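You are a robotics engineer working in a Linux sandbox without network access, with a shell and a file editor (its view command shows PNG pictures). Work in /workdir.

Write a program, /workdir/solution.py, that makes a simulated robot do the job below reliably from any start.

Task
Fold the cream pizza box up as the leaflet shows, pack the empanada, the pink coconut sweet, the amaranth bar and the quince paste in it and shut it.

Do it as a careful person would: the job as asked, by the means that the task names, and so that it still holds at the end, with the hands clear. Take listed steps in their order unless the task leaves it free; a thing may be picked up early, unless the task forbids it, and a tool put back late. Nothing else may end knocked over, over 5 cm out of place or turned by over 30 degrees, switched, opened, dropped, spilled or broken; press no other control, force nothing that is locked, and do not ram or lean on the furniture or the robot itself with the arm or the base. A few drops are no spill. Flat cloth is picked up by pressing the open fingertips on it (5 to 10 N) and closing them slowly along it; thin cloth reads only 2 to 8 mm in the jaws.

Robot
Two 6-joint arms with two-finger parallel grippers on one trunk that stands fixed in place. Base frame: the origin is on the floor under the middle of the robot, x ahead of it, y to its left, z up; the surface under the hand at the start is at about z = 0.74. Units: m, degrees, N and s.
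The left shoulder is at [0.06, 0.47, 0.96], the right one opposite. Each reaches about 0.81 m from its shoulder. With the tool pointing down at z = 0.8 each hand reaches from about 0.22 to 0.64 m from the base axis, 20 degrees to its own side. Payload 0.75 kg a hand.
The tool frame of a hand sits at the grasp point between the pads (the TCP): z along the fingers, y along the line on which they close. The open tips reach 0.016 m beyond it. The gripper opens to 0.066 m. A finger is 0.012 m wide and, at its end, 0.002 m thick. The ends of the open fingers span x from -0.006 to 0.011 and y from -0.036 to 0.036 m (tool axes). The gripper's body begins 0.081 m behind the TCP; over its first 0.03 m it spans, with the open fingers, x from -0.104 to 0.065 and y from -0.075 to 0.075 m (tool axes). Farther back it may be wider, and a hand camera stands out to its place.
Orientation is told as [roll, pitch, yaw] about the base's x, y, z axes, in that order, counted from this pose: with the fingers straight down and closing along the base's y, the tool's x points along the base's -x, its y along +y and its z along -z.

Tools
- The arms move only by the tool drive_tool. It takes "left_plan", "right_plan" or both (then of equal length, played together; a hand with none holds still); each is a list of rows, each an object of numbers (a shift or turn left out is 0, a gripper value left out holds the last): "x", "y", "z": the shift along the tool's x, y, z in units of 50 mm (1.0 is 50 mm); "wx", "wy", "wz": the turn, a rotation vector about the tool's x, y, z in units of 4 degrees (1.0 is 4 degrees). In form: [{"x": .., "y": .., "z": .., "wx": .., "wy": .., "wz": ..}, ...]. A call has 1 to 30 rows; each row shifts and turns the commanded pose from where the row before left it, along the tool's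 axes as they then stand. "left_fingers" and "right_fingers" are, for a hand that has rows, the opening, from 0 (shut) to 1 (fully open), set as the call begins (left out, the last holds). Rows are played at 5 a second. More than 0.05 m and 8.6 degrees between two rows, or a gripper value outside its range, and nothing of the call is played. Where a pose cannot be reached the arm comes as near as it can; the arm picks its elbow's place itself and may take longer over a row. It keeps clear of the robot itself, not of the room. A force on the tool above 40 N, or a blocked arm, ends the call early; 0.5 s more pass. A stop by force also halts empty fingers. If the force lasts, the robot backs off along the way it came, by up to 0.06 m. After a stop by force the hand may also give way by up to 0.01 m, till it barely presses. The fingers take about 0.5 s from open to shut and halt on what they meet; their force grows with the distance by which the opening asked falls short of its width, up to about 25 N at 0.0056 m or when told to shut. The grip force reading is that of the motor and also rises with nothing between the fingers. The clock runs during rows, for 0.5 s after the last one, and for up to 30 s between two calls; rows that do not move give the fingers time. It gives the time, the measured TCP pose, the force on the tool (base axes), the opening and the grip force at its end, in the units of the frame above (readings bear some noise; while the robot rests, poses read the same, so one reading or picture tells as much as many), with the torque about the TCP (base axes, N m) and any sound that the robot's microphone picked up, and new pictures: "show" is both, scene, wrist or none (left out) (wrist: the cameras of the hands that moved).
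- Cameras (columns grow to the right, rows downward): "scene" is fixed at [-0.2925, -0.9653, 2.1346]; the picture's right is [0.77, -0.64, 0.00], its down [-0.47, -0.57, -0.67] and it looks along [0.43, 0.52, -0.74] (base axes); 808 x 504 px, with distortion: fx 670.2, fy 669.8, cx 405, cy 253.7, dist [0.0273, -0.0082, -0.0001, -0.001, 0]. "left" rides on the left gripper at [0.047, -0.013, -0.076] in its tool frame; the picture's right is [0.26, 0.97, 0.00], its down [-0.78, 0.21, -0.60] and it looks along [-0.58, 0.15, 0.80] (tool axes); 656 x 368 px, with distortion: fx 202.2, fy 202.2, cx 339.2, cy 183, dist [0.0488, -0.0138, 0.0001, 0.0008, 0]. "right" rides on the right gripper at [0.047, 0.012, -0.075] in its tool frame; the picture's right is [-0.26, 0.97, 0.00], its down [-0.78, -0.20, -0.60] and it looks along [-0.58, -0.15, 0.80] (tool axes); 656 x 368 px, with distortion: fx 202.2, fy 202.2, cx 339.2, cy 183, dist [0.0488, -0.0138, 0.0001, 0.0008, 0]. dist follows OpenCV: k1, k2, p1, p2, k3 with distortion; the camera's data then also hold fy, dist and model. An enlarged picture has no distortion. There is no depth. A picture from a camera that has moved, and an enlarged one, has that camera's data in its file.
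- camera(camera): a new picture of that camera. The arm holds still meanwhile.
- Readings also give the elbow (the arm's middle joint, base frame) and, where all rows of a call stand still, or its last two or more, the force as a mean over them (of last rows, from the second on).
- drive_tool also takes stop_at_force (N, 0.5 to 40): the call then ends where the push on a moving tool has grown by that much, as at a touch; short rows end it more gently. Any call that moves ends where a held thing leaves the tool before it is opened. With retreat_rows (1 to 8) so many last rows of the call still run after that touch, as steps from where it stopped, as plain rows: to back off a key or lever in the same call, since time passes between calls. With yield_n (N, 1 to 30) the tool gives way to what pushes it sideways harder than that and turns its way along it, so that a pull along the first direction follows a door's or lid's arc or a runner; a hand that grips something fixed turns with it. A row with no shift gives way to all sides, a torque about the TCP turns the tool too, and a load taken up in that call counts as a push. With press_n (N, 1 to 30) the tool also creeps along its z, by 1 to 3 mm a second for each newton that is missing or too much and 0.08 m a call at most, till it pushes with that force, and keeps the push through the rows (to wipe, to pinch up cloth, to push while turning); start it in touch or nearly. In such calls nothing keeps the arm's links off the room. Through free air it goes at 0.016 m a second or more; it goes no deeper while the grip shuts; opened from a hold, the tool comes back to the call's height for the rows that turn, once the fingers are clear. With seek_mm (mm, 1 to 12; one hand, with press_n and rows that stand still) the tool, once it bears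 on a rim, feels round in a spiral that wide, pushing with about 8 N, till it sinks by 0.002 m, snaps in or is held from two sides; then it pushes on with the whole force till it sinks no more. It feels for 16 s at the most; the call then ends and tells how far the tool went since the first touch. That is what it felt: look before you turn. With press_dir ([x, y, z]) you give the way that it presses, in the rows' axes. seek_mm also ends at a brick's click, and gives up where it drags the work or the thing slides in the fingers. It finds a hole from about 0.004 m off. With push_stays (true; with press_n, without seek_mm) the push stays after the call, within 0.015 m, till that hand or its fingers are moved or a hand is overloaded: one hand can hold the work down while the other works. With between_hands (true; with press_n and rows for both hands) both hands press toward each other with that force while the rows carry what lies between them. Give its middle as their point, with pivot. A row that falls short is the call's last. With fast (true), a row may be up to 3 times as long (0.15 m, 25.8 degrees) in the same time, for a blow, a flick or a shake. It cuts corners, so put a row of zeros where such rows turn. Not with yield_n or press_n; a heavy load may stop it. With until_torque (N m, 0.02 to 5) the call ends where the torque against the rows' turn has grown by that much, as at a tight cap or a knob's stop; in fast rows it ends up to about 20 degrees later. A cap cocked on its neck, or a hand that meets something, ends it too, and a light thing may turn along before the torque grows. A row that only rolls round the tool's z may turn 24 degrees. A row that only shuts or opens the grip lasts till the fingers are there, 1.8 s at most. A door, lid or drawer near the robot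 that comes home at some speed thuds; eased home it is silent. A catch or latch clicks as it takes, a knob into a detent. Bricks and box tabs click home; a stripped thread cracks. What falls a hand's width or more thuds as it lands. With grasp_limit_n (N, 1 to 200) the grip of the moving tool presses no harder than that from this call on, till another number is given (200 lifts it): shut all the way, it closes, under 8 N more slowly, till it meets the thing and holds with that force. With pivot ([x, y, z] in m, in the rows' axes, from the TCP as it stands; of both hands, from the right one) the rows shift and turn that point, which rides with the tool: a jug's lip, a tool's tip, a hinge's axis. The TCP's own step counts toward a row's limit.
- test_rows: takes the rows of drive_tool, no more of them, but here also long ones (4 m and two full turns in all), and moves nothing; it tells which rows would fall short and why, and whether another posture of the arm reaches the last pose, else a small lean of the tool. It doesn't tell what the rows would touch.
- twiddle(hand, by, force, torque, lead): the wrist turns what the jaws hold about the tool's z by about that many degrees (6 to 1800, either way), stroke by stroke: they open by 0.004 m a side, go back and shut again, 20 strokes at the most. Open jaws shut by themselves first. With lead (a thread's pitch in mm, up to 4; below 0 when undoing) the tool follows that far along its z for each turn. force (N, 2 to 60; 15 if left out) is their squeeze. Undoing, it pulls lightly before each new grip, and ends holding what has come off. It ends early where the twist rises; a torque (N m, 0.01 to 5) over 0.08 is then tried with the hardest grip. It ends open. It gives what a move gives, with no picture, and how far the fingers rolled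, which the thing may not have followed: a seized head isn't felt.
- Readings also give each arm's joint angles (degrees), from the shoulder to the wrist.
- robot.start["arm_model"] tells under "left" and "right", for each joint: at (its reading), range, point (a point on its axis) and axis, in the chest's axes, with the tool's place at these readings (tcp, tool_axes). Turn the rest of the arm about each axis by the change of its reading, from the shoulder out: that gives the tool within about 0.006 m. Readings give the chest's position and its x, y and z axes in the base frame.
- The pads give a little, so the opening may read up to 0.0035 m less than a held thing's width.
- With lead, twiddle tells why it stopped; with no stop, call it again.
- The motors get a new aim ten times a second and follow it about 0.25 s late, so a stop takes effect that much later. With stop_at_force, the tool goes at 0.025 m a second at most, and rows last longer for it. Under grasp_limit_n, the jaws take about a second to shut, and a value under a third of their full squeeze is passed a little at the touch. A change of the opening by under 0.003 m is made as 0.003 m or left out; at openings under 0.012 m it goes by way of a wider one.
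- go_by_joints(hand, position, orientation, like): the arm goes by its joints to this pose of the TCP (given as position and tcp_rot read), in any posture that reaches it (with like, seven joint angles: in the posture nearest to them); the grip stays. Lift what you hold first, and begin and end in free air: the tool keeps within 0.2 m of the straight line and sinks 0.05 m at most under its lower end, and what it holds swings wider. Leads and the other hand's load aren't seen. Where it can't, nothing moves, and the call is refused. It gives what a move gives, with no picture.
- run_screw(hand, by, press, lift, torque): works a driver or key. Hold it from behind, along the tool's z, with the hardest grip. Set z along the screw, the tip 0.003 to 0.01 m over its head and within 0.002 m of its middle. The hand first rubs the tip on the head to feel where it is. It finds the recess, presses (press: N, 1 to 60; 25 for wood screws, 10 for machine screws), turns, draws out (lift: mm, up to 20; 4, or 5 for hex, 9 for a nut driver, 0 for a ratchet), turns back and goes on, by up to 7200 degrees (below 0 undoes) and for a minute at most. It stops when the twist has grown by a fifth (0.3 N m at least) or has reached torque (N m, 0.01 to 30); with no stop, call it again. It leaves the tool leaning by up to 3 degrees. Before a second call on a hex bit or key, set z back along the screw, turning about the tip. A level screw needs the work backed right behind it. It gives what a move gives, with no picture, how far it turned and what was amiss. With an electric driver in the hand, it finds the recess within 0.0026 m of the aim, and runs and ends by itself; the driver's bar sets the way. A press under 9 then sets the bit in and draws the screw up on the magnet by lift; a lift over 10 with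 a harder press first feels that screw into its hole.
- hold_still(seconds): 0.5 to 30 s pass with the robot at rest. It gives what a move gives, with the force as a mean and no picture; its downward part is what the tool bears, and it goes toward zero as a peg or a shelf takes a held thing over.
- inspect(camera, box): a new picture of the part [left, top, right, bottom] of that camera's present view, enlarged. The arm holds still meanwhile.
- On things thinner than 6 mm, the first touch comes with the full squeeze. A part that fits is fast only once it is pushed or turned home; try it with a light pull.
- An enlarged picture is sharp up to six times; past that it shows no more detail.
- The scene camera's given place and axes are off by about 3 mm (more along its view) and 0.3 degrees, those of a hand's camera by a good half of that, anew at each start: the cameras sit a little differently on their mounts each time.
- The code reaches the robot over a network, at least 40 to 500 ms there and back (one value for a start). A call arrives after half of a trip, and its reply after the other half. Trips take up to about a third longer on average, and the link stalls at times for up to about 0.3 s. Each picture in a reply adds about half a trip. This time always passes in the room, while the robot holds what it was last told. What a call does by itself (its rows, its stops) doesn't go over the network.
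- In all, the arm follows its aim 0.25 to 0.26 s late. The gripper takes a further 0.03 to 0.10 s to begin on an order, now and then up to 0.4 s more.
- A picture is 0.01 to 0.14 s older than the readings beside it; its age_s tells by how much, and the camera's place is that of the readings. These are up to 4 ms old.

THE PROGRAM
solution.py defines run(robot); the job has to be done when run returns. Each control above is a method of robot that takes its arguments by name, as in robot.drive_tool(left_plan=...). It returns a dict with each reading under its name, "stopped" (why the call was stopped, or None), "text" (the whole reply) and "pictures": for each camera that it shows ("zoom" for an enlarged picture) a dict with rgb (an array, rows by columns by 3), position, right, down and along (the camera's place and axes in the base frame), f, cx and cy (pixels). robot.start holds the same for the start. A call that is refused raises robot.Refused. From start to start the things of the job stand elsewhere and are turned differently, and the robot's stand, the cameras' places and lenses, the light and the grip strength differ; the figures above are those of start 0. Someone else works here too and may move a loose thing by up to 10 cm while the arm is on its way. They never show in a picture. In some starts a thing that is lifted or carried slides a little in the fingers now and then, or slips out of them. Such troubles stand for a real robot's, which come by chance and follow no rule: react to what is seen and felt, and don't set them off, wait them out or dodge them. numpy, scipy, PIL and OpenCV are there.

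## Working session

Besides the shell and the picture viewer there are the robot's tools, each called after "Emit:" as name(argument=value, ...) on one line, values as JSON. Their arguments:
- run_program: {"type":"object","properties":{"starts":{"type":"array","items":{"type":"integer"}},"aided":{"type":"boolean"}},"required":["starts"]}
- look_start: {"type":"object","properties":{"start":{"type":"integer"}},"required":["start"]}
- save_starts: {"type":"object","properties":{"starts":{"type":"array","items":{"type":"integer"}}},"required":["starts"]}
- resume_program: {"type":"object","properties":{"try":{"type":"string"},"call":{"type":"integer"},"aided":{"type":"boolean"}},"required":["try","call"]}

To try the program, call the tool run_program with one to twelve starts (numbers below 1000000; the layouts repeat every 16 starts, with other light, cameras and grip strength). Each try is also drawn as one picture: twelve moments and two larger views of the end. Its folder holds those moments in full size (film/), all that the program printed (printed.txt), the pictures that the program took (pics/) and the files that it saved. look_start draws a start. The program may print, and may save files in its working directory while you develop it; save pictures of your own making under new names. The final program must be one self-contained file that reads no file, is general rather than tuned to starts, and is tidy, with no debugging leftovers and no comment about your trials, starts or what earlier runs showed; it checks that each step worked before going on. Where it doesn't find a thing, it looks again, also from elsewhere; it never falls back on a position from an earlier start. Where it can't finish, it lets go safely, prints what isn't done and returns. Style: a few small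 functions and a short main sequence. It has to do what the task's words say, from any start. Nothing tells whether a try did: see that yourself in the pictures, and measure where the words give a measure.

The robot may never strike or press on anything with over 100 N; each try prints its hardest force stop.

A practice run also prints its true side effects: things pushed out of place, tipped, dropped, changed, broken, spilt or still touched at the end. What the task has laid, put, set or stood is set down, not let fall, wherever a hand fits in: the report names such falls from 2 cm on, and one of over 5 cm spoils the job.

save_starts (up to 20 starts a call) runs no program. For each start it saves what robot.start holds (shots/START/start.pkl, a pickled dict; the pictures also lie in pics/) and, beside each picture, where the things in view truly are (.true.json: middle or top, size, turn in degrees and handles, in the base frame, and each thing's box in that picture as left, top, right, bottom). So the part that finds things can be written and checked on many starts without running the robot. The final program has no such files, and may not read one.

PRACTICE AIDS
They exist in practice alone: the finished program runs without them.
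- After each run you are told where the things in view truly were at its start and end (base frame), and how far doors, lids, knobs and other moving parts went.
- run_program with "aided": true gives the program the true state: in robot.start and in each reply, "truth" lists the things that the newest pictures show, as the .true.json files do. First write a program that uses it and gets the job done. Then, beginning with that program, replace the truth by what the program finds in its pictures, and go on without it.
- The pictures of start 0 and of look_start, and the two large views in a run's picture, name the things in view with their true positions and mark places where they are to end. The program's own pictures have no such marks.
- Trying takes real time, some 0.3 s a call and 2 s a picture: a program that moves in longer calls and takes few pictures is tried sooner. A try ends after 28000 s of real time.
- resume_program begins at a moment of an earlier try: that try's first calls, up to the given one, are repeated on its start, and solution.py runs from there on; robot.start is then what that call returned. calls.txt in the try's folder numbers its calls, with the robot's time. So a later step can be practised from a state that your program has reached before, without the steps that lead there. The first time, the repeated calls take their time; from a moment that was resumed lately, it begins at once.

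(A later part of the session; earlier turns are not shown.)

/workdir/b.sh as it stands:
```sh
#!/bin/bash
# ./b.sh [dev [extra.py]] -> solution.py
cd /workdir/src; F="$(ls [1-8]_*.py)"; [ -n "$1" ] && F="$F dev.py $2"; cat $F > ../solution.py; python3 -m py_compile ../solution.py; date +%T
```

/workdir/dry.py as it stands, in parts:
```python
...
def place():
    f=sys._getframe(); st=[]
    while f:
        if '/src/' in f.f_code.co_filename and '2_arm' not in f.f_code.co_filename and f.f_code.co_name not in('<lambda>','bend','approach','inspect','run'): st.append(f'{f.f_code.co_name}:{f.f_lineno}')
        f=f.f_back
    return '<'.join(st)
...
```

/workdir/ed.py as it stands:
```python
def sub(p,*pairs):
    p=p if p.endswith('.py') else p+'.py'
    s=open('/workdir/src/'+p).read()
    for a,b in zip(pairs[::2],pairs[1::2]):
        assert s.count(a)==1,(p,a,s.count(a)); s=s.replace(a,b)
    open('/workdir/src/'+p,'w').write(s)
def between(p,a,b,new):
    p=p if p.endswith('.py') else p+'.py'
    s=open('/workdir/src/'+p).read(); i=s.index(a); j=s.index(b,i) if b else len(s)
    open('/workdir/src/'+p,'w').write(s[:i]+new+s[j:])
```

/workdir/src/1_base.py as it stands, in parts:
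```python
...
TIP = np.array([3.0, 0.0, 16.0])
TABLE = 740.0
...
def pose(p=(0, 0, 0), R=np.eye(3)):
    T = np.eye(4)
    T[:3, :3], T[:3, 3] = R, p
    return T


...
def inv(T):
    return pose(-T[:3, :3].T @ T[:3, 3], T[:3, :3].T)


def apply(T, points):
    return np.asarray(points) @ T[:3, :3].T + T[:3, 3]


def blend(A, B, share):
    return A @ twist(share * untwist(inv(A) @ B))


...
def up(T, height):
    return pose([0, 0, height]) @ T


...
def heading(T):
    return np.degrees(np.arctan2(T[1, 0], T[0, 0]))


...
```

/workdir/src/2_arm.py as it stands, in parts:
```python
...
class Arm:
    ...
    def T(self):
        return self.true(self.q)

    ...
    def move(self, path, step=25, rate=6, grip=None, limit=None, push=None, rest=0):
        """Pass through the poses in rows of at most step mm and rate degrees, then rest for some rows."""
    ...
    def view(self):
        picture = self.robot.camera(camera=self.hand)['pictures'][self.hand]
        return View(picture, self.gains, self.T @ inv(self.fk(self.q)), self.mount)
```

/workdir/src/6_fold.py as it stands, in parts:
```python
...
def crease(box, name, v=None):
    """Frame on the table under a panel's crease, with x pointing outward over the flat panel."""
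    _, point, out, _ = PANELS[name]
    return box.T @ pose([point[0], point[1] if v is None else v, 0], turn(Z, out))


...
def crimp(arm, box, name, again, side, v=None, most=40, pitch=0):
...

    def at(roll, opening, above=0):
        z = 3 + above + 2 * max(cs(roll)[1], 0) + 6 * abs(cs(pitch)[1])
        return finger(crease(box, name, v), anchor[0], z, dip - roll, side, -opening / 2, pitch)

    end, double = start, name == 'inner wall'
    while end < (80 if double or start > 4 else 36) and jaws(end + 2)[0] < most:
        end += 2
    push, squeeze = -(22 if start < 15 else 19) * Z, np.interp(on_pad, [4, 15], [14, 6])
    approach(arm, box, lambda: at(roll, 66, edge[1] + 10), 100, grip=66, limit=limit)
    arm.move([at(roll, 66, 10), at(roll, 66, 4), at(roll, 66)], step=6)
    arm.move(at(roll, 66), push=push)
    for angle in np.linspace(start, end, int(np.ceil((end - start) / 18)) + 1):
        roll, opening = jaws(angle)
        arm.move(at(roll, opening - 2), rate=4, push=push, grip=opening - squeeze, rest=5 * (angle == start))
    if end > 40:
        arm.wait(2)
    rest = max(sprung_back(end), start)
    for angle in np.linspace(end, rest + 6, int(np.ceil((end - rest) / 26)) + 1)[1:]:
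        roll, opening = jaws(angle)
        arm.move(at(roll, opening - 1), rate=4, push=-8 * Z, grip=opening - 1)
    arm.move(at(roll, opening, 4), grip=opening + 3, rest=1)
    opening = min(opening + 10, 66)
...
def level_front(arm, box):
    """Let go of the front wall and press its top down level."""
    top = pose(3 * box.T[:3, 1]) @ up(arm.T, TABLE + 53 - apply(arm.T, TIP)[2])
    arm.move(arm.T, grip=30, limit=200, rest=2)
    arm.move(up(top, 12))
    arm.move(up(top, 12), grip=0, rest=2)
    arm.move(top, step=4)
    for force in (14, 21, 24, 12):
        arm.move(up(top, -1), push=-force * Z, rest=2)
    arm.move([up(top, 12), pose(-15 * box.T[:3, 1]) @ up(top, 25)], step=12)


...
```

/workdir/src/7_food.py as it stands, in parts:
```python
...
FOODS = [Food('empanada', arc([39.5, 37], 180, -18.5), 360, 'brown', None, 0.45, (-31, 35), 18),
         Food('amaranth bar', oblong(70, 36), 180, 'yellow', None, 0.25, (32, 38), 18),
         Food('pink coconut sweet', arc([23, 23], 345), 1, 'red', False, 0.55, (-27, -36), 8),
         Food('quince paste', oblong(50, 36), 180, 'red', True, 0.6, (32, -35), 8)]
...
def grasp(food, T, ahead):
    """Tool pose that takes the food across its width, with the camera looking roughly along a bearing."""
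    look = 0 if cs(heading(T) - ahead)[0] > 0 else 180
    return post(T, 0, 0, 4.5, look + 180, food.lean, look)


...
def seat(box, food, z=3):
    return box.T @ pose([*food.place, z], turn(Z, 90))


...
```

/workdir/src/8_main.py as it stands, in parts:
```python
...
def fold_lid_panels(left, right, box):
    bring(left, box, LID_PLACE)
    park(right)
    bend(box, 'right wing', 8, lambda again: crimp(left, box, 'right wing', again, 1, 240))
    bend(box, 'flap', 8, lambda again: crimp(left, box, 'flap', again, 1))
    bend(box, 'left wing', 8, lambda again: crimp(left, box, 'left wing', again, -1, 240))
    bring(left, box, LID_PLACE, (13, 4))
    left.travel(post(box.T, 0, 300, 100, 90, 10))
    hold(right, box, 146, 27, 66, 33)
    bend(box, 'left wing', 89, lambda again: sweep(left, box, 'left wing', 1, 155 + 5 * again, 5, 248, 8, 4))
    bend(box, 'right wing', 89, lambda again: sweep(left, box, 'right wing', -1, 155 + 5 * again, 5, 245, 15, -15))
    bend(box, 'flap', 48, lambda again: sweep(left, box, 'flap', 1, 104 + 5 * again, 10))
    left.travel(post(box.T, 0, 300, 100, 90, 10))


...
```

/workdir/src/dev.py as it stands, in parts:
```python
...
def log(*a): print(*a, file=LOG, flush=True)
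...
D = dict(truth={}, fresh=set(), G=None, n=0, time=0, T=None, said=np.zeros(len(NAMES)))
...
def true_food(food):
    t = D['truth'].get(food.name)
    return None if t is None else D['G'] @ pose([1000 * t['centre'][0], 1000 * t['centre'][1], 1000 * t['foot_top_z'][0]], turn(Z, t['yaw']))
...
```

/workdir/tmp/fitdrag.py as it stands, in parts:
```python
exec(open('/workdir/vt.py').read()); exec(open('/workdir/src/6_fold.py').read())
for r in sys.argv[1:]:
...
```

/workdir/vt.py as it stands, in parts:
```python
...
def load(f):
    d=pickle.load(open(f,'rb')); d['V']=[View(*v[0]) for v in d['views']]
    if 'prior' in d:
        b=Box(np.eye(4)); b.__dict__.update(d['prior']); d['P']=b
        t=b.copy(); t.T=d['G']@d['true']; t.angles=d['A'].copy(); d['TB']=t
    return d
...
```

```bash
cd /workdir && echo "== 64"; grep -n -B8 -A8 MISHAP runs/075_start64/log.txt | cut -c1-160; grep -E 'crimp:IW' runs/075_start64/trace.txt | cut -c1-170 | head -30; echo "== 71"; grep -n -B4 -A4 MISHAP runs/075_start71/log.txt | cut -c1-160; grep -E 'crimp:IW' runs/075_start71/trace.txt | cut -c1-170 | head -20
```

```text
== 64
28-39 bring  | OFF [0 0 0] FR-11
29-40 bring  | OFF [0 0 0] FR-11
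30-41 hold  | OFF [0 0 0] FR-11
31-42 crimp:IW BL68 BR69 | OFF [-1  1  0] FR-11
32-43 crimp:IW IW12
33-44 crimp:IW  | OFF [0 1 0] FR-11
34-45 crimp:IW IW21 moved [-1 11  2] | OFF [-1  0  0] FR-11
35-46 crimp:IW  | OFF [-1  0  0] FR-11
36:MISHAP the right hand cannot reach there joints:163<move:239<crimp:897<bend:1393<fold_front_ears:1433 WT6 IW48 SL76 FL-10 BL68 SR74 FR-8 BR69
37-47 find:IW WT1 IW24
38-50 hold  | OFF [0 0 0] FR-9
39-52 turn_ear:left FL77 BL64 | OFF [0 0 0] FL+15
40-53 nudge:left  | OFF [0 0 0] FL+15
41-54 turn_ear:righ SL84 | OFF [0 0 0] FL+10 SR+6
42-55 turn_ear:righ FR77 | OFF [0 1 0] FL+14 FR+13
43-56 nudge:righ  | OFF [0 1 0] FL+14 SR+7 FR+14
44-57 hold SR83 | OFF [0 2 0] FL+14 FR+15
 564.0 crimp:IW:732 r14 +[-0,-128,86.4] -[0,-194,83.1] w66.1 g0 F[-9,-11,1] |F|14/13  
 566.9 crimp:IW:736 r3 +[-1,-129,15.8] -[-1,-195,12.7] w66.1 g0 F[3,3,5] |F|7/13  
 568.3 crimp:IW:893 r3 +[-1,-129,5.1] -[-1,-195,2.0] w66.1 g0 F[1,2,8] |F|9/12  
 569.2 crimp:IW:894 r1 +[-1,-129,4.8] -[-1,-195,1.9] w65.5 g0 F[4,4,17] |F|18/11  
 571.2 crimp:IW:897 r6 +[-1,-134,4.4] -[-2,-190,1.9] w56.0 g10 F[-4,-8,20] |F|22/10  
 573.0 crimp:IW:897 r4 +[-2,-133,4.4] -[-2,-188,14.4] w55.2 g10 F[-8,-13,20] |F|26/11 WT7 IW7 
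 574.6 crimp:IW:897 r4 +[-1,-133,4.9] -[-2,-183,26.6] w54.3 g10 F[-12,-20,23] |F|33/12 WT14 IW15 
 576.2 crimp:IW:897 r4 +[-1,-133,5.2] -[-2,-175,36.8] w52.1 g8 F[-14,-26,24] |F|39/11 WT12 IW34 
 579.5 crimp:IW:899 rW +[-2,-139,8.3] -[-2,-173,34.4] w42.6 g0 F[-3,-6,1] |F|7/2 WT0 IW12 
 581.4 crimp:IW:903 r5 +[-2,-138,12.9] -[-4,-192,34.0] w58.5 g0 F[10,17,-5] |F|20/2  box400,51,1 
 582.6 crimp:IW:904 r2 +[3,-135,30.9] -[1,-193,53.2] w62.4 g0 F[-2,-3,-6] |F|7/1  
 584.4 crimp:IW:907 r5 +[2,-128,77.6] -[-1,-190,100.5] w66.1 g0 F[-1,-2,-8] |F|8/2  
 586.0 crimp:IW:909 r4 +[1,-208,99.4] -[-2,-269,122.5] w66.1 g0 F[10,13,-2] |F|16/1  
 587.0 crimp:IW:743 r1 +[0,-209,98.9] -[-2,-271,122.0] w66.1 g0 F[10,13,-3] |F|17/1  
 589.2 crimp:IW:732 rJ +[0,-209,98.9] -[-2,-270,121.9] w66.1 g0 F[-1,-2,-3] |F|4/2  
 591.2 crimp:IW:732 r6 +[-3,-130,82.1] -[-3,-196,80.7] w66.1 g0 F[1,2,4] |F|5/1  
 594.1 crimp:IW:736 r3 +[-1,-129,25.7] -[-1,-195,24.1] w66.1 g0 F[3,4,4] |F|6/1  
 595.9 crimp:IW:893 r5 +[-2,-130,4.5] -[-2,-196,3.2] w65.8 g0 F[-7,-7,8] |F|13/0  
 596.9 crimp:IW:894 r1 +[-2,-130,4.3] -[-2,-196,2.8] w65.5 g0 F[6,7,19] |F|21/0  
 598.9 crimp:IW:897 r6 +[-1,-130,4.3] -[-2,-189,3.0] w58.2 g10 F[-6,-8,15] |F|18/1  
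 601.0 crimp:IW:897 r4 +[-1,-130,4.7] -[-2,-186,15.9] w57.1 g8 F[-9,-14,16] |F|23/1 WT5 IW23 
 602.6 crimp:IW:897 r4 +[-2,-130,4.9] -[-3,-180,27.3] w54.9 g7 F[-11,-19,20] |F|30/1 WT10 IW34 
 604.4 crimp:IW:897 r4 +[-2,-140,6.0] -[-3,-176,33.7] w45.6 g7 F[-11,-25,16] |F|32/0 WT9 IW45 box398,59,3 
 607.2 crimp:IW:899 rW +[-2,-140,5.7] -[-3,-176,33.6] w45.6 g6 F[-10,-21,16] |F|28/1  
 608.6 crimp:IW:903 r3 +[-2,-140,5.0] -[-4,-188,29.5] w53.5 g0 F[13,14,6] |F|21/1 WT0 IW21 box399,61,3 
 610.0 crimp:IW:903 r3 +[-2,-141,4.9] -[-4,-194,21.5] w56.3 g0 F[12,14,5] |F|19/0  
 611.2 crimp:IW:904 r2 +[-4,-142,5.8] -[-6,-199,24.2] w60.2 g0 F[1,0,-6] |F|6/1  
 613.2 crimp:IW:907 r6 +[-7,-132,61.7] -[-9,-195,81.5] w66.1 g0 F[-0,0,-7] |F|7/1  
 614.8 crimp:IW:909 r4 +[-10,-212,74.0] -[-12,-275,93.5] w66.1 g0 F[9,13,-3] |F|16/1  
 615.8 crimp:IW:743 r1 +[-11,-213,73.8] -[-13,-276,93.3] w66.1 g0 F[10,12,-4] |F|16/1  
== 71
25-MARK fold_sides 441.0 [393. 118.] 4 SL77 FL-6 BL78 SR76 FR-14 BR78 25:49
26-33 bring  moved [11 -3  3]
27-39 crimp:IW BL65 BR67
28-  STOP crimp:IW stopped in row 1 (right hand): the force on the tool passed its limit 
29:MISHAP the right hand was stopped play:259<move:250<crimp:903<bend:1393<fold_front_ears:1433 IW16 SL77 FL-6 BL65 SR76 FR-14 BR67
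30-43 crimp:IW IW32
31-45 turn_ear:left FL80 | OFF [0 0 0] FL+12
32-46 nudge:left  | OFF [0 1 0] FL+12
33-47 turn_ear:righ SL84 | OFF [0 0 0] FL+8
 522.2 crimp:IW:732 r14 +[-0,-128,84.8] -[-0,-194,81.6] w66.0 g0 F[-6,-9,3] |F|11/16  
 524.8 crimp:IW:736 r3 +[-1,-130,13.4] -[-1,-196,10.6] w66.0 g0 F[0,1,4] |F|4/15  
 526.2 crimp:IW:893 r3 +[-1,-131,4.7] -[-1,-196,2.0] w65.8 g0 F[-5,-4,8] |F|10/14  
 527.1 crimp:IW:894 r1 +[-1,-130,4.6] -[-1,-196,1.8] w66.0 g0 F[4,9,24] |F|26/13  
 529.1 crimp:IW:897 r6 +[-1,-133,4.6] -[-1,-191,2.0] w58.0 g10 F[0,-0,18] |F|18/12  box383,46,1 
 530.7 crimp:IW:897 r4 +[-1,-134,4.7] -[-1,-188,14.3] w54.8 g11 F[-8,-15,22] |F|28/14 WT7 IW7 
 532.8 crimp:IW:897 r4 +[-1,-134,4.7] -[-1,-183,26.4] w54.0 g10 F[-10,-20,23] |F|32/14 WT14 IW16 
 534.4 crimp:IW:897 r4 +[-1,-134,5.2] -[-1,-175,36.6] w51.8 g10 F[-12,-24,25] |F|37/14 WT10 IW37 
 537.1 crimp:IW:899 rW +[-1,-134,5.1] -[-2,-175,36.6] w51.6 g10 F[-11,-22,24] |F|34/14 WT8 IW39 
 538.1 crimp:IW:903 r5 +[-2,-134,5.2] -[-1,-179,41.0] w57.8 g0 F[-4,-8,5] |F|10/4 WT1 IW16 stopped in row 1 (right hand): the force
 585.3 crimp:IW:732 r14 +[-0,-127,84.3] -[0,-193,82.7] w66.0 g0 F[-6,-8,2] |F|10/13  
 588.0 crimp:IW:736 r3 +[-1,-129,26.6] -[-1,-195,25.4] w66.0 g0 F[1,4,5] |F|6/12  
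 589.7 crimp:IW:893 r5 +[-1,-129,4.7] -[-1,-195,3.6] w65.6 g0 F[-3,-4,7] |F|9/12  
 590.7 crimp:IW:894 r1 +[-1,-129,4.5] -[-1,-194,2.9] w65.2 g0 F[2,3,23] |F|24/11  
 592.7 crimp:IW:897 r6 +[-0,-129,4.6] -[-1,-187,3.4] w58.0 g9 F[-4,-6,19] |F|20/10  
 594.8 crimp:IW:897 r4 +[-1,-129,4.7] -[-1,-184,15.6] w56.4 g9 F[-5,-8,17] |F|19/12 WT5 IW29 
 596.4 crimp:IW:897 r4 +[-1,-130,5.2] -[-1,-178,26.8] w53.4 g7 F[-8,-16,19] |F|26/11 WT9 IW41 
 598.1 crimp:IW:897 r4 +[-1,-130,5.5] -[-1,-169,35.0] w48.8 g8 F[-12,-20,21] |F|32/12 WT6 IW61 
 600.9 crimp:IW:899 rW +[-1,-131,5.5] -[-1,-169,34.8] w48.2 g8 F[-9,-14,20] |F|26/12 WT4 IW64 
 602.5 crimp:IW:903 r3 +[-1,-131,5.1] -[-1,-179,29.6] w53.6 g0 F[7,7,10] |F|14/11 IW45 
```

```bash
cd /workdir && ls runs/075_start64 | head; grep -n -E ' 57[69]\.| 581\.' runs/075_start64/calls.txt | cut -c1-400; head -c 600 runs/075_start64/printed.txt; echo; for r in runs/07[45]_start*; do awk -v r=$r '/crimp:IW/{match($0,/\|F\|[0-9]+/); f=substr($0,RSTART+3,RLENGTH-3)+0; if(f>m)m=f} END{printf "%s:%d ", substr(r,6), m}' $r/trace.txt; done; echo; python3 - <<'E'
import re,glob,collections
d=collections.defaultdict(list)
for r in sorted(glob.glob('runs/07[45]_start*')):
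    m=collections.defaultdict(int)
    for l in open(r+'/trace.txt'):
        x=re.search(r'^ *[\d.]+ (\S+) ([lr])\w+ .*\|F\|(\d+)/(\d+)',l)
        if x: k=x[1].rsplit(':',1)[0]; m[k]=max(m[k],int(x[3]),int(x[4]))
    for k,v in m.items(): d[k].append(v)
for k,v in sorted(d.items(), key=lambda kv:-max(kv[1])):
    if max(v)>30: print(k, sorted(v)[::-1][:10], len(v))
E
```

```text
calls.txt
data
film
film.png
log.txt
pics
printed.txt
solution.py
trace.txt
300:300 576.2 s drive_tool
301:301 579.5 s hold_still
302:302 581.4 s drive_tool
fold_front_ears: the right hand cannot reach there

074_start24:36 074_start48:38 074_start52:34 074_start54:34 074_start55:35 074_start57:37 074_start58:35 074_start61:32 074_start63:34 075_start64:39 075_start65:33 075_start66:33 075_start67:38 075_start68:38 075_start69:36 075_start70:36 075_start71:37 075_start72:38 075_start73:36 075_start74:32 075_start75:36 
crimp:IW [39, 38, 38, 38, 38, 37, 37, 36, 36, 36] 21
level_front [38, 37, 37, 37, 35, 34, 31, 31, 29, 29] 20
crimp:WL [38, 33, 31, 31, 31, 30, 30, 30, 29, 29] 21
roll_front [35, 33, 33, 32, 31, 31, 31, 30, 30, 29] 21
press_front [34, 33, 33, 33, 32, 32, 32, 31, 31, 30] 21
crimp:SL [33, 32, 32, 31, 31, 31, 30, 30, 30, 29] 21
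bring [32, 31, 29, 29, 28, 28, 28, 28, 27, 27] 21
crimp:LF [32, 31, 31, 31, 30, 29, 29, 28, 28, 28] 21
take [31, 30, 29, 29, 27, 27, 25, 24, 23, 23] 21
```

```bash
cd /workdir; python3 - <<'E'
import pickle,glob
f=sorted(glob.glob('runs/075_start73/data/*'))[-1]
d=pickle.load(open(f,'rb'))
for k,v in d['truth'].items():
    if 'pizza' in k: print(k, {a:b for a,b in v.items() if a not in('name','box','pivot','axis')})
E
```

```text
cream pizza box {'centre': [0.392, -0.049, 0.741], 'size': [0.163, 0.173, 0.003], 'yaw': -1.0, 'tilt': 0, 'foot_top_z': [0.74, 0.743]}
cream pizza box inside {'top': [0.392, -0.048, 0.743], 'size': [0.136, 0.136], 'yaw': -1.0}
cream pizza box left side {'centre': [0.311, -0.048, 0.766], 'moves': 'turns', 'now': 90.6, 'shut_open': [90.0, 0.0]}
cream pizza box left front ear {'centre': [0.338, -0.132, 0.766], 'handles': [[0.361, -0.132, 0.756]], 'moves': 'turns', 'now': 89.6, 'shut_open': [90.0, 0.0]}
cream pizza box left back ear {'centre': [0.34, 0.035, 0.766], 'handles': [[0.361, 0.035, 0.756]], 'moves': 'turns', 'now': 89.5, 'shut_open': [90.0, 0.0]}
cream pizza box front wall {'centre': [0.39, -0.136, 0.766], 'moves': 'turns', 'now': 89.6, 'shut_open': [90.0, 0.0]}
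cream pizza box back wall {'centre': [0.394, 0.038, 0.766], 'moves': 'turns', 'now': 87.5, 'shut_open': [90.0, 0.0]}
cream pizza box wall top {'centre': [0.39, -0.133, 0.791], 'moves': 'turns', 'now': 77.8, 'shut_open': [90.0, 0.0]}
cream pizza box inner wall {'centre': [0.391, -0.129, 0.768], 'handles': [[0.391, -0.129, 0.752]], 'moves': 'turns', 'now': 101.2, 'shut_open': [90.0, 0.0]}
cream pizza box right side {'centre': [0.474, -0.051, 0.766], 'moves': 'turns', 'now': 89.3, 'shut_open': [90.0, 0.0]}
cream pizza box left lid wing {'centre': [0.316, -0.044, 0.771], 'handles': [[0.316, -0.055, 0.757]], 'moves': 'turns', 'now': 92.4, 'shut_open': [90.0, 0.0]}
cream pizza box right front ear {'centre': [0.45, -0.126, 0.767], 'handles': [[0.427, -0.126, 0.763]], 'moves': 'turns', 'now': 89.6, 'shut_open': [90.0, 0.0]}
cream pizza box right back ear {'centre': [0.448, 0.033, 0.766], 'handles': [[0.427, 0.033, 0.762]], 'moves': 'turns', 'now': 89.6, 'shut_open': [90.0, 0.0]}
cream pizza box lid {'centre': [0.392, -0.042, 0.79], 'moves': 'turns', 'now': 92.9, 'shut_open': [90.0, 0.0]}
cream pizza box right lid wing {'centre': [0.467, -0.047, 0.771], 'handles': [[0.464, -0.058, 0.757]], 'moves': 'turns', 'now': 98.2, 'shut_open': [90.0, 0.0]}
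cream pizza box lid flap {'centre': [0.391, -0.125, 0.769], 'handles': [[0.391, -0.125, 0.756]], 'moves': 'turns', 'now': 86.8, 'shut_open': [90.0, 0.0]}
```

```bash
cd /workdir && for r in runs/07[45]_start*; do echo "$(basename $r) $(grep -E 'level_front:[0-9]+ r' $r/trace.txt | sed -E 's/.*\+\[([-0-9,.]+)\] -\[[-0-9,.]+\] w[0-9.]+ g[0-9]+ F\[[-0-9]+,[-0-9]+,([-0-9]+)\] \|F\|([0-9]+)\/[0-9]+ *(.*)/\1 z\2 |\3| \4;/' | sed -E 's/ *(IW|FW|SL|SR|FL|FR|BL|BR)[0-9]+//g; s/box[-0-9,]+//' | sed -n '1p;4,8p' | tr '\n' ' ') $(grep ^END $r/log.txt | grep -o 'WT[0-9]*')"; done | cut -c1-220
```

```text
074_start24 46,-71,9.6 z-4 |21| ; 47,-81,53.3 z4 |5| ; 47,-81,53.2 z13 |15| WT82 ; 47,-81,52.9 z21 |21| WT86 ; 47,-81,52.2 z32 |38| WT90 ; 47,-82,51.9 z2 |3| WT92  stopped in row 3 (right hand): the force;  WT91
074_start48 46,-69,10.9 z-5 |9| ; 46,-80,54.2 z4 |7| ; 46,-80,52.8 z12 |23| WT83 ; 46,-80,52.3 z20 |25| WT87 ; 46,-80,52.2 z30 |34| WT90 ; 46,-81,52.3 z1 |10| stopped in row 3 (right hand): the force;  WT90
074_start52 48,-70,7.5 z1 |9| ; 46,-81,53.2 z8 |8| ; 46,-81,52.8 z13 |15| WT82 ; 46,-81,51.9 z22 |27| WT88 ; 46,-81,51.6 z25 |26| WT90 ; 46,-81,51.1 z29 |31| WT92 ;  WT91
074_start54 47,-71,5.0 z1 |16| ; 48,-80,52.7 z8 |13| ; 48,-80,51.9 z17 |23| WT87 ; 48,-80,51.5 z20 |20| WT90 ; 49,-80,51.1 z29 |37| WT91 ; 49,-80,51.0 z26 |27| WT92 ;  WT90
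074_start55 55,-71,6.7 z1 |11| ; 55,-81,53.5 z6 |8| WT81 ; 55,-81,52.9 z19 |24| WT85 ; 55,-81,52.4 z27 |32| WT89 ; 55,-81,52.2 z29 |35| WT91 ; 55,-81,52.3 z3 |7| WT93  stopped in row 3 (right hand): the force;  WT91
074_start57 54,-69,16.4 z-4 |14| ; 51,-82,53.4 z5 |12| ; 51,-82,53.1 z17 |18| WT82 ; 51,-81,52.9 z22 |29| WT86 ; 51,-81,52.6 z28 |29| WT89 ; 51,-82,52.4 z33 |37| WT91 ;  WT89
074_start58 47,-71,8.1 z1 |15| ; 46,-82,53.4 z4 |19| ; 46,-81,53.0 z14 |17| WT83 ; 46,-81,52.5 z19 |21| WT88 ; 46,-81,52.2 z28 |31| WT91 ; 46,-81,51.9 z26 |29| WT93 ;  WT92
074_start61  WT78
074_start63 43,-72,4.7 z-5 |21| ; 43,-83,53.1 z10 |13| ; 43,-82,52.8 z17 |19| WT84 ; 43,-82,52.4 z22 |27| WT88 ; 43,-82,52.1 z30 |32| WT90 ; 43,-82,51.9 z32 |37| WT92 ;  WT91
075_start64 45,-72,4.1 z0 |1| ; 48,-82,53.1 z6 |21| ; 48,-81,52.1 z20 |26| WT88 ; 48,-81,52.0 z18 |26| WT90 ; 48,-81,51.9 z26 |29| WT91 ; 48,-81,51.9 z15 |22| ;  WT89
075_start65 45,-71,5.8 z1 |5| ; 44,-82,53.1 z5 |6| ; 45,-82,52.7 z17 |24| WT84 ; 45,-82,52.1 z23 |29| WT88 ; 44,-82,51.8 z23 |27| WT90 ; 45,-82,52.0 z13 |18| ;  WT88
075_start66 48,-69,10.1 z2 |25| ; 47,-80,53.5 z7 |12| ; 47,-80,53.2 z12 |12| WT82 ; 47,-80,52.2 z18 |25| WT87 ; 47,-80,52.0 z20 |25| WT89 ; 47,-80,52.0 z11 |16| ;  WT88
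075_start67 43,-70,7.2 z1 |13| ; 45,-80,53.1 z5 |5| ; 44,-79,51.0 z13 |14| WT81 ; 44,-79,50.4 z20 |24| WT85 ; 44,-79,50.0 z22 |26| WT89 ; 44,-79,50.1 z8 |15| ;  WT88
075_start68 45,-73,3.3 z1 |19| ; 45,-82,53.1 z8 |8| ; 45,-82,52.6 z14 |18| WT83 ; 45,-82,52.0 z24 |29| WT86 ; 45,-82,51.6 z25 |28| WT89 ; 45,-82,51.8 z18 |20| ;  WT87
075_start69 43,-69,5.9 z1 |6| ; 43,-79,53.8 z5 |6| ; 43,-78,50.0 z12 |16| WT83 ; 43,-78,49.0 z19 |22| WT89 ; 43,-79,48.9 z18 |19| ; 43,-79,49.2 z8 |20| ;  WT88
075_start70 49,-71,4.5 z-1 |14| ; 51,-80,52.9 z6 |7| ; 51,-79,50.5 z15 |22| WT82 ; 51,-80,50.3 z22 |25| ; 51,-80,50.2 z24 |25| WT84 ; 51,-80,50.7 z11 |20| ;  WT82
075_start71 48,-70,6.3 z1 |18| ; 49,-82,53.3 z10 |13| ; 50,-82,52.9 z20 |24| WT84 ; 50,-82,52.6 z23 |24| WT87 ; 50,-82,52.4 z26 |27| WT89 ; 50,-82,52.4 z13 |15| ;  WT87
075_start72 47,-73,3.1 z7 |8| ; 46,-81,52.9 z8 |9| ; 46,-81,52.8 z16 |17| WT82 ; 46,-82,52.4 z20 |21| WT85  ; 46,-81,52.0 z24 |24| WT89 ; 46,-81,51.8 z17 |23| ;  WT88
075_start73 48,-73,3.6 z1 |19| WT78 stopped in row 2 (right hand): the force;  WT78
075_start74 47,-72,5.9 z-3 |4| ; 48,-81,53.3 z7 |7| ; 48,-81,52.9 z15 |16| WT83 ; 48,-81,52.3 z18 |19| WT86 ; 48,-81,51.8 z24 |29| WT89 ; 48,-81,51.8 z9 |17| ;  WT88
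075_start75 46,-71,6.7 z0 |18| ; 47,-81,53.5 z6 |6| ; 47,-81,53.2 z16 |19| WT82 ; 47,-81,52.9 z21 |21| WT86 ; 47,-81,52.5 z21 |25| WT90 ; 47,-81,52.5 z9 |11| ;  WT88
```

```bash
cd /workdir && cat > tmp/e.py <<'E'
from ed import *
sub('src/6_fold.py',
"""    top = pose(3 * box.T[:3, 1]) @ up(arm.T, TABLE + 53 - apply(arm.T, TIP)[2])
    arm.move(arm.T, grip=30, limit=200, rest=2)
""",
"""    top = pose(1.5 * box.T[:3, 1]) @ up(arm.T, TABLE + 53 - apply(arm.T, TIP)[2])
    arm.move(arm.T, rest=1)
    arm.move(arm.goal, grip=30, limit=200, rest=2)
""",
"""    push, squeeze = -(22 if start < 15 else 19) * Z, np.interp(on_pad, [4, 15], [14, 6])
""",
"""    push, squeeze = -(22 if start < 15 else 19) * Z, np.interp(on_pad, [4, 15], [14, 6])
    against_friction = double * crease(box, name)[:3, 0] / 6
""",
"""rate=4, push=push, grip=opening - squeeze, rest=5 * (angle == start))""",
"""rate=4, push=push + roll * against_friction, grip=opening - squeeze,
                 rest=5 * (angle == start))""")
sub('src/8_main.py', "'right wing', -1, 155 + 5 * again", "'right wing', -1, 149 + 5 * again")
E
PYTHONPATH=. python3 tmp/e.py; cat > src/x_slip.py <<'E'

import random
put1, SLIPPED = put, set()
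def put(arm, box, food):
    if food.name not in SLIPPED:
        SLIPPED.add(food.name)
        k = (int(D['time'] * 0 + round(box.T[0, 3] * 7)) if not SLIP0 else SLIP0) + [f.name for f in FOODS].index(food.name)
        D.setdefault('k0', k - [f.name for f in FOODS].index(food.name)); k = (D['k0'] + [f.name for f in FOODS].index(food.name)) % 4
        at = lambda z, v=food.place[1]: grasp(food, seat(box, food, z) @ pose((v - food.place[1]) * X), heading(box.T) + 90)
        rng = random.Random(int(D['time']))
        if k == 0: path = [arm.goal]
        if k == 1: path = [blend(arm.goal, at(39, -145), rng.uniform(0.4, 1))]
        if k == 2: path = [at(39, -145), at(62, -140), at(62, rng.uniform(-125, -60))]
        if k == 3: path = [at(39, -145), at(62, -140), at(62, rng.uniform(-60, food.place[1]))]
        arm.move(path, step=18)
        log('INJECT', k, food.name, apply(inv(box.T), arm.T[:3, 3]).round())
        arm.move(arm.goal, grip=arm.width + 9, rest=3)
        arm.move(arm.goal, grip=0, limit=4, rest=5)
        arm.view(); t = D['truth'].get(food.name); log('  FELL', apply(inv(D['G'] @ D['T']), true_food(food)[:3, 3]).round(), t['yaw'], t['tilt'], 'width %.0f' % arm.width)
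    return put1(arm, box, food)
SLIP0 = 0
E
./b.sh dev x_slip.py; t=$(grep "^MARK open_lid " runs/075_start72/log.txt|cut -d' ' -f3); awk -v t=$t '$4=="hold_still" && ($2-t)^2<0.02 {print $1}' runs/075_start72/calls.txt
```

```text
03:04:06
629Traceback (most recent call last):
  File "/workdir/tmp/e.py", line 2, in <module>
    sub('src/6_fold.py',
    ~~~^^^^^^^^^^^^^^^^^
    """    top = pose(3 * box.T[:3, 1]) @ up(arm.T, TABLE + 53 - apply(arm.T, TIP)[2])
    ^^^^^^^^^^^^^^^^^^^^^^^^^^^^^^^^^^^^^^^^^^^^^^^^^^^^^^^^^^^^^^^^^^^^^^^^^^^^^^^^^^
    ...<12 lines>...
    """rate=4, push=push + roll * against_friction, grip=opening - squeeze,
    ^^^^^^^^^^^^^^^^^^^^^^^^^^^^^^^^^^^^^^^^^^^^^^^^^^^^^^^^^^^^^^^^^^^^^^^
                     rest=5 * (angle == start))""")
                     ^^^^^^^^^^^^^^^^^^^^^^^^^^^^^^
  File "/workdir/ed.py", line 3, in sub
    s=open('/workdir/src/'+p).read()
      ~~~~^^^^^^^^^^^^^^^^^^^
FileNotFoundError: [Errno 2] No such file or directory: '/workdir/src/src/6_fold.py'
```

```bash
cd /workdir && sed -i "s#'src/#'#" tmp/e.py && PYTHONPATH=. python3 tmp/e.py && ./b.sh dev x_slip.py && grep -n against_friction solution.py
```

```text
03:04:11
892:    against_friction = double * crease(box, name)[:3, 0] / 6
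898:        arm.move(at(roll, opening - 2), rate=4, push=push + roll * against_friction, grip=opening - squeeze,
```

Emit:
resume_program(try="075_start72", call=629, aided=true)

```text
start 72: the program ran to its end; ended at 1599 s after 300 calls; force stops 0; side effects: pink coconut sweet was let fall 4 cm into its place; picture: runs/076_start72/film.png
truly, at the start (base frame, m): cream pizza box middle [0.471, 0.051, 0.741], turned 9.0 degrees; empanada middle [0.388, -0.271, 0.759], turned 93.0 degrees; cream pizza box inside top [0.471, 0.053, 0.743], turned 9.0 degrees; pink coconut sweet middle [0.474, -0.259, 0.759], turned 3.0 degrees; amaranth bar middle [0.48, -0.362, 0.758], turned 89.0 degrees; quince paste middle [0.396, -0.374, 0.758], turned 97.0 degrees; cream pizza box left side middle [0.366, 0.034, 0.741], turned to -0.0 degrees (shut 90.0, open 0.0); cream pizza box left back ear middle [0.349, 0.144, 0.741], turned to 0.0 degrees (shut 90.0, open 0.0); cream pizza box left front ear middle [0.384, -0.077, 0.741], turned to -0.0 degrees (shut 90.0, open 0.0); cream pizza box front wall middle [0.488, -0.059, 0.741], turned to -0.0 degrees (shut 90.0, open 0.0); cream pizza box back wall middle [0.453, 0.161, 0.741], turned to -0.0 degrees (shut 90.0, open 0.0); cream pizza box wall top middle [0.493, -0.086, 0.741], turned to -0.0 degrees (shut 90.0, open 0.0); sweets board middle [0.435, -0.316, 0.744], turned 3.0 degrees; cream pizza box inner wall middle [0.497, -0.114, 0.741], turned to 0.0 degrees (shut 90.0, open 0.0); cream pizza box left lid wing middle [0.341, 0.254, 0.741], turned to 0.0 degrees (shut 90.0, open 0.0); cream pizza box right side middle [0.576, 0.068, 0.741], turned to -0.0 degrees (shut 90.0, open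 0.0)
truly, at the end (base frame, m): cream pizza box middle [0.397, -0.043, 0.741], turned 1.0 degrees; empanada middle [0.36, -0.007, 0.753], turned 91.0 degrees; cream pizza box inside top [0.397, -0.041, 0.743], turned 1.0 degrees; pink coconut sweet middle [0.369, -0.103, 0.761], turned 0.0 degrees; amaranth bar middle [0.423, -0.002, 0.752], turned 91.0 degrees; quince paste middle [0.397, -0.374, 0.758], turned 97.0 degrees; cream pizza box wall top middle [0.398, -0.127, 0.791], turned to 87.8 degrees (shut 90.0, open 0.0); cream pizza box inner wall middle [0.398, -0.123, 0.767], turned to 91.3 degrees (shut 90.0, open 0.0); cream pizza box front wall middle [0.398, -0.13, 0.766], turned to 89.4 degrees (shut 90.0, open 0.0); cream pizza box right side middle [0.479, -0.042, 0.766], turned to 89.1 degrees (shut 90.0, open 0.0); cream pizza box lid flap middle [0.393, 0.178, 0.917], turned to 62.3 degrees (shut 90.0, open 0.0); cream pizza box left side middle [0.315, -0.044, 0.766], turned to 89.1 degrees (shut 90.0, open 0.0); cream pizza box right back ear middle [0.45, 0.041, 0.766], turned to 89.4 degrees (shut 90.0, open 0.0); cream pizza box left back ear middle [0.341, 0.04, 0.766], turned to 89.3 degrees (shut 90.0, open 0.0); cream pizza box back wall middle [0.395, 0.062, 0.758], turned to 42.2 degrees (shut 90.0, open 0.0); cream pizza box right lid wing middle [0.468, 0.122, 0.851], turned to 99.1 degrees (shut 90.0, open 0.0)
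truly, parts that move: cream pizza box left side turns from 90 (shut) to 0 (open) degrees: -0 at the start, -0 to 138.5 on the way, 89.1 at the end; cream pizza box left back ear turns from 90 (shut) to 0 (open) degrees: 0 at the start, -8.3 to 152.4 on the way, 89.3 at the end; cream pizza box left front ear turns from 90 (shut) to 0 (open) degrees: -0 at the start, -15.8 to 136.5 on the way, 89.6 at the end; cream pizza box front wall turns from 90 (shut) to 0 (open) degrees: -0 at the start, -0.1 to 91.2 on the way, 89.4 at the end; cream pizza box back wall turns from 90 (shut) to 0 (open) degrees: -0 at the start, -0.1 to 90.5 on the way, 42.2 at the end; cream pizza box wall top turns from 90 (shut) to 0 (open) degrees: -0 at the start, -0 to 89.5 on the way, 87.8 at the end; cream pizza box inner wall turns from 90 (shut) to 0 (open) degrees: 0 at the start, -0.1 to 149.8 on the way, 91.3 at the end; cream pizza box left lid wing turns from 90 (shut) to 0 (open) degrees: 0 at the start, 0 to 156.2 on the way, 92.5 at the end
pack: the pink coconut sweet cannot be found
pack: the pink coconut sweet cannot be found
pack: the pink coconut sweet cannot be found
```

```bash
cd /workdir; cut -c1-200 runs/076_start72/log.txt | head -90; ls runs/076_start72/pics | tail -12
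```

```text
  width 35.5 z 15.4
INJECT 0 empanada [ -16. -230.   59.]
  FELL [ -17. -225.    9.] 92.0 0 width 0
91 put  | OFF [-1 -8 -1]
  width 35.4 z 15.4
94 put  | OFF [-1 -5  0]
95 put  | OFF [ 1 -5  0]
97 packed empa 0.86 [-3  1  0  2] [-36  37   3] 90
99 hover amar 0.58 [-4 -3  0  0] [  73 -289    9] 88
  width 34.8 z 15.4
INJECT 1 amaranth bar [  40. -182.   59.]
  FELL [  40. -177.    9.] 79.0 0 width 0
101 put  | OFF [ 1 -3  0]
  width 35.1 z 15.4
104 put  | OFF [-1 -4  0]
107 packed amar 0.72 [-1 -1  0  2] [27 41  3] 90
  width 44.8 z 14.3
INJECT 2 pink coconut sweet [-29. -95.  81.]
  FELL [ -27. -145.    0.] -94.0 180 width 0
111 hover pink 0.92 [4 0 9 0] [ -27 -145    0] -95
112 hover pink 0.94 [ 0 -2  9  0] [ -27 -145    0] -95
  width 44.3 z 14.3
113 put  | OFF [-2 -8  0]
  STOP put stopped in row 24 (right hand): the held thing left the tool; the comm
115 hover pink 0.30 None [-29 -59  -3] -1
116 hover pink 0.00 None [-29 -59  -3] -1
117 hover pink 0.39 None [-29 -60  -3] -1
118 hover pink 0.57 [-170 -161   12    0] [-29 -59  -3] -1
119 hover pink 0.00 None [-29 -59  -3] -1
120 hover pink 0.00 None [-29 -60  -3] -1
121 hover pink 0.28 None [-29 -59  -3] -1
122 hover pink 0.00 None [-29 -59  -3] -1
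123 hover pink 0.39 None [-29 -60  -3] -1
124 hover pink 0.53 None [-29 -59  -3] -1
125 hover pink 0.00 None [-29 -60  -3] -1
MISHAP the pink coconut sweet cannot be found pack_one:1375<pack:1498 FW89 WT88 IW91 BW42 LID7 LF62 SL89 FL90 BL89 WL92 SR89 FR90 BR89 WR99
128 hover pink 0.31 None [-29 -60  -3] -1
129 hover pink 0.00 None [-29 -60  -3] -1
130 hover pink 0.38 None [-29 -60  -3] -1
131 hover pink 0.50 None [-29 -60  -3] -1
132 hover pink 0.00 None [-28 -59  -3] -1
133 hover pink 0.30 None [-29 -60  -3] -1
134 hover pink 0.00 None [-29 -60  -3] -1
135 hover pink 0.39 None [-29 -60  -3] -1
136 hover pink 0.53 None [-29 -60  -3] -1
137 hover pink 0.00 None [-28 -59  -3] -1
MISHAP the pink coconut sweet cannot be found pack_one:1375<pack:1498 FW89 WT88 IW91 BW42 LID7 LF62 SL89 FL90 BL89 WL92 SR89 FR90 BR89 WR99
140 hover pink 0.30 None [-29 -60  -3] -1
141 hover pink 0.00 None [-29 -60  -3] -1
142 hover pink 0.39 None [-29 -60  -3] -1
143 hover pink 0.60 [-170 -163   12    0] [-29 -60  -3] -1
144 hover pink 0.00 None [-29 -59  -3] -1
145 hover pink 0.00 None [-28 -59  -3] -1
146 hover pink 0.28 None [-29 -60  -3] -1
147 hover pink 0.00 None [-29 -60  -3] -1
148 hover pink 0.39 None [-29 -60  -3] -1
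149 hover pink 0.60 [-170 -163   12    0] [-29 -60  -3] -1
150 hover pink 0.00 None [-29 -59  -3] -1
151 hover pink 0.00 None [-28 -59  -3] -1
MISHAP the pink coconut sweet cannot be found pack_one:1375<pack:1498 FW89 WT88 IW91 BW42 LID7 LF62 SL89 FL90 BL89 WL92 SR89 FR90 BR89 WR99
154 hover pink 0.32 None [-29 -60  -3] -1
155 hover pink 0.00 None [-29 -60  -3] -1
156 hover pink 0.39 None [-29 -60  -3] -1
157 hover pink 0.52 None [-29 -60  -3] -1
158 hover pink 0.00 None [-28 -59  -3] -1
159 hover pink 0.30 None [-29 -60  -3] -1
160 hover pink 0.00 None [-29 -60  -3] -1
161 hover pink 0.39 None [-29 -60  -3] -1
162 hover pink 0.56 [-170 -161   12    0] [-29 -60  -3] -1
163 hover pink 0.00 None [-29 -59  -3] -1
164 hover pink 0.00 None [-28 -59  -3] -1
MISHAP the pink coconut sweet cannot be found pack_one:1375<pack:1498 FW89 WT88 IW91 BW42 LID7 LF62 SL89 FL90 BL89 WL92 SR89 FR90 BR89 WR99
FAILED pack
981_right.json
981_right.png
983_right.json
983_right.png
985_right.json
985_right.png
988_right.json
988_right.png
989_zoom.json
989_zoom.png
990_scene.json
990_scene.png
```

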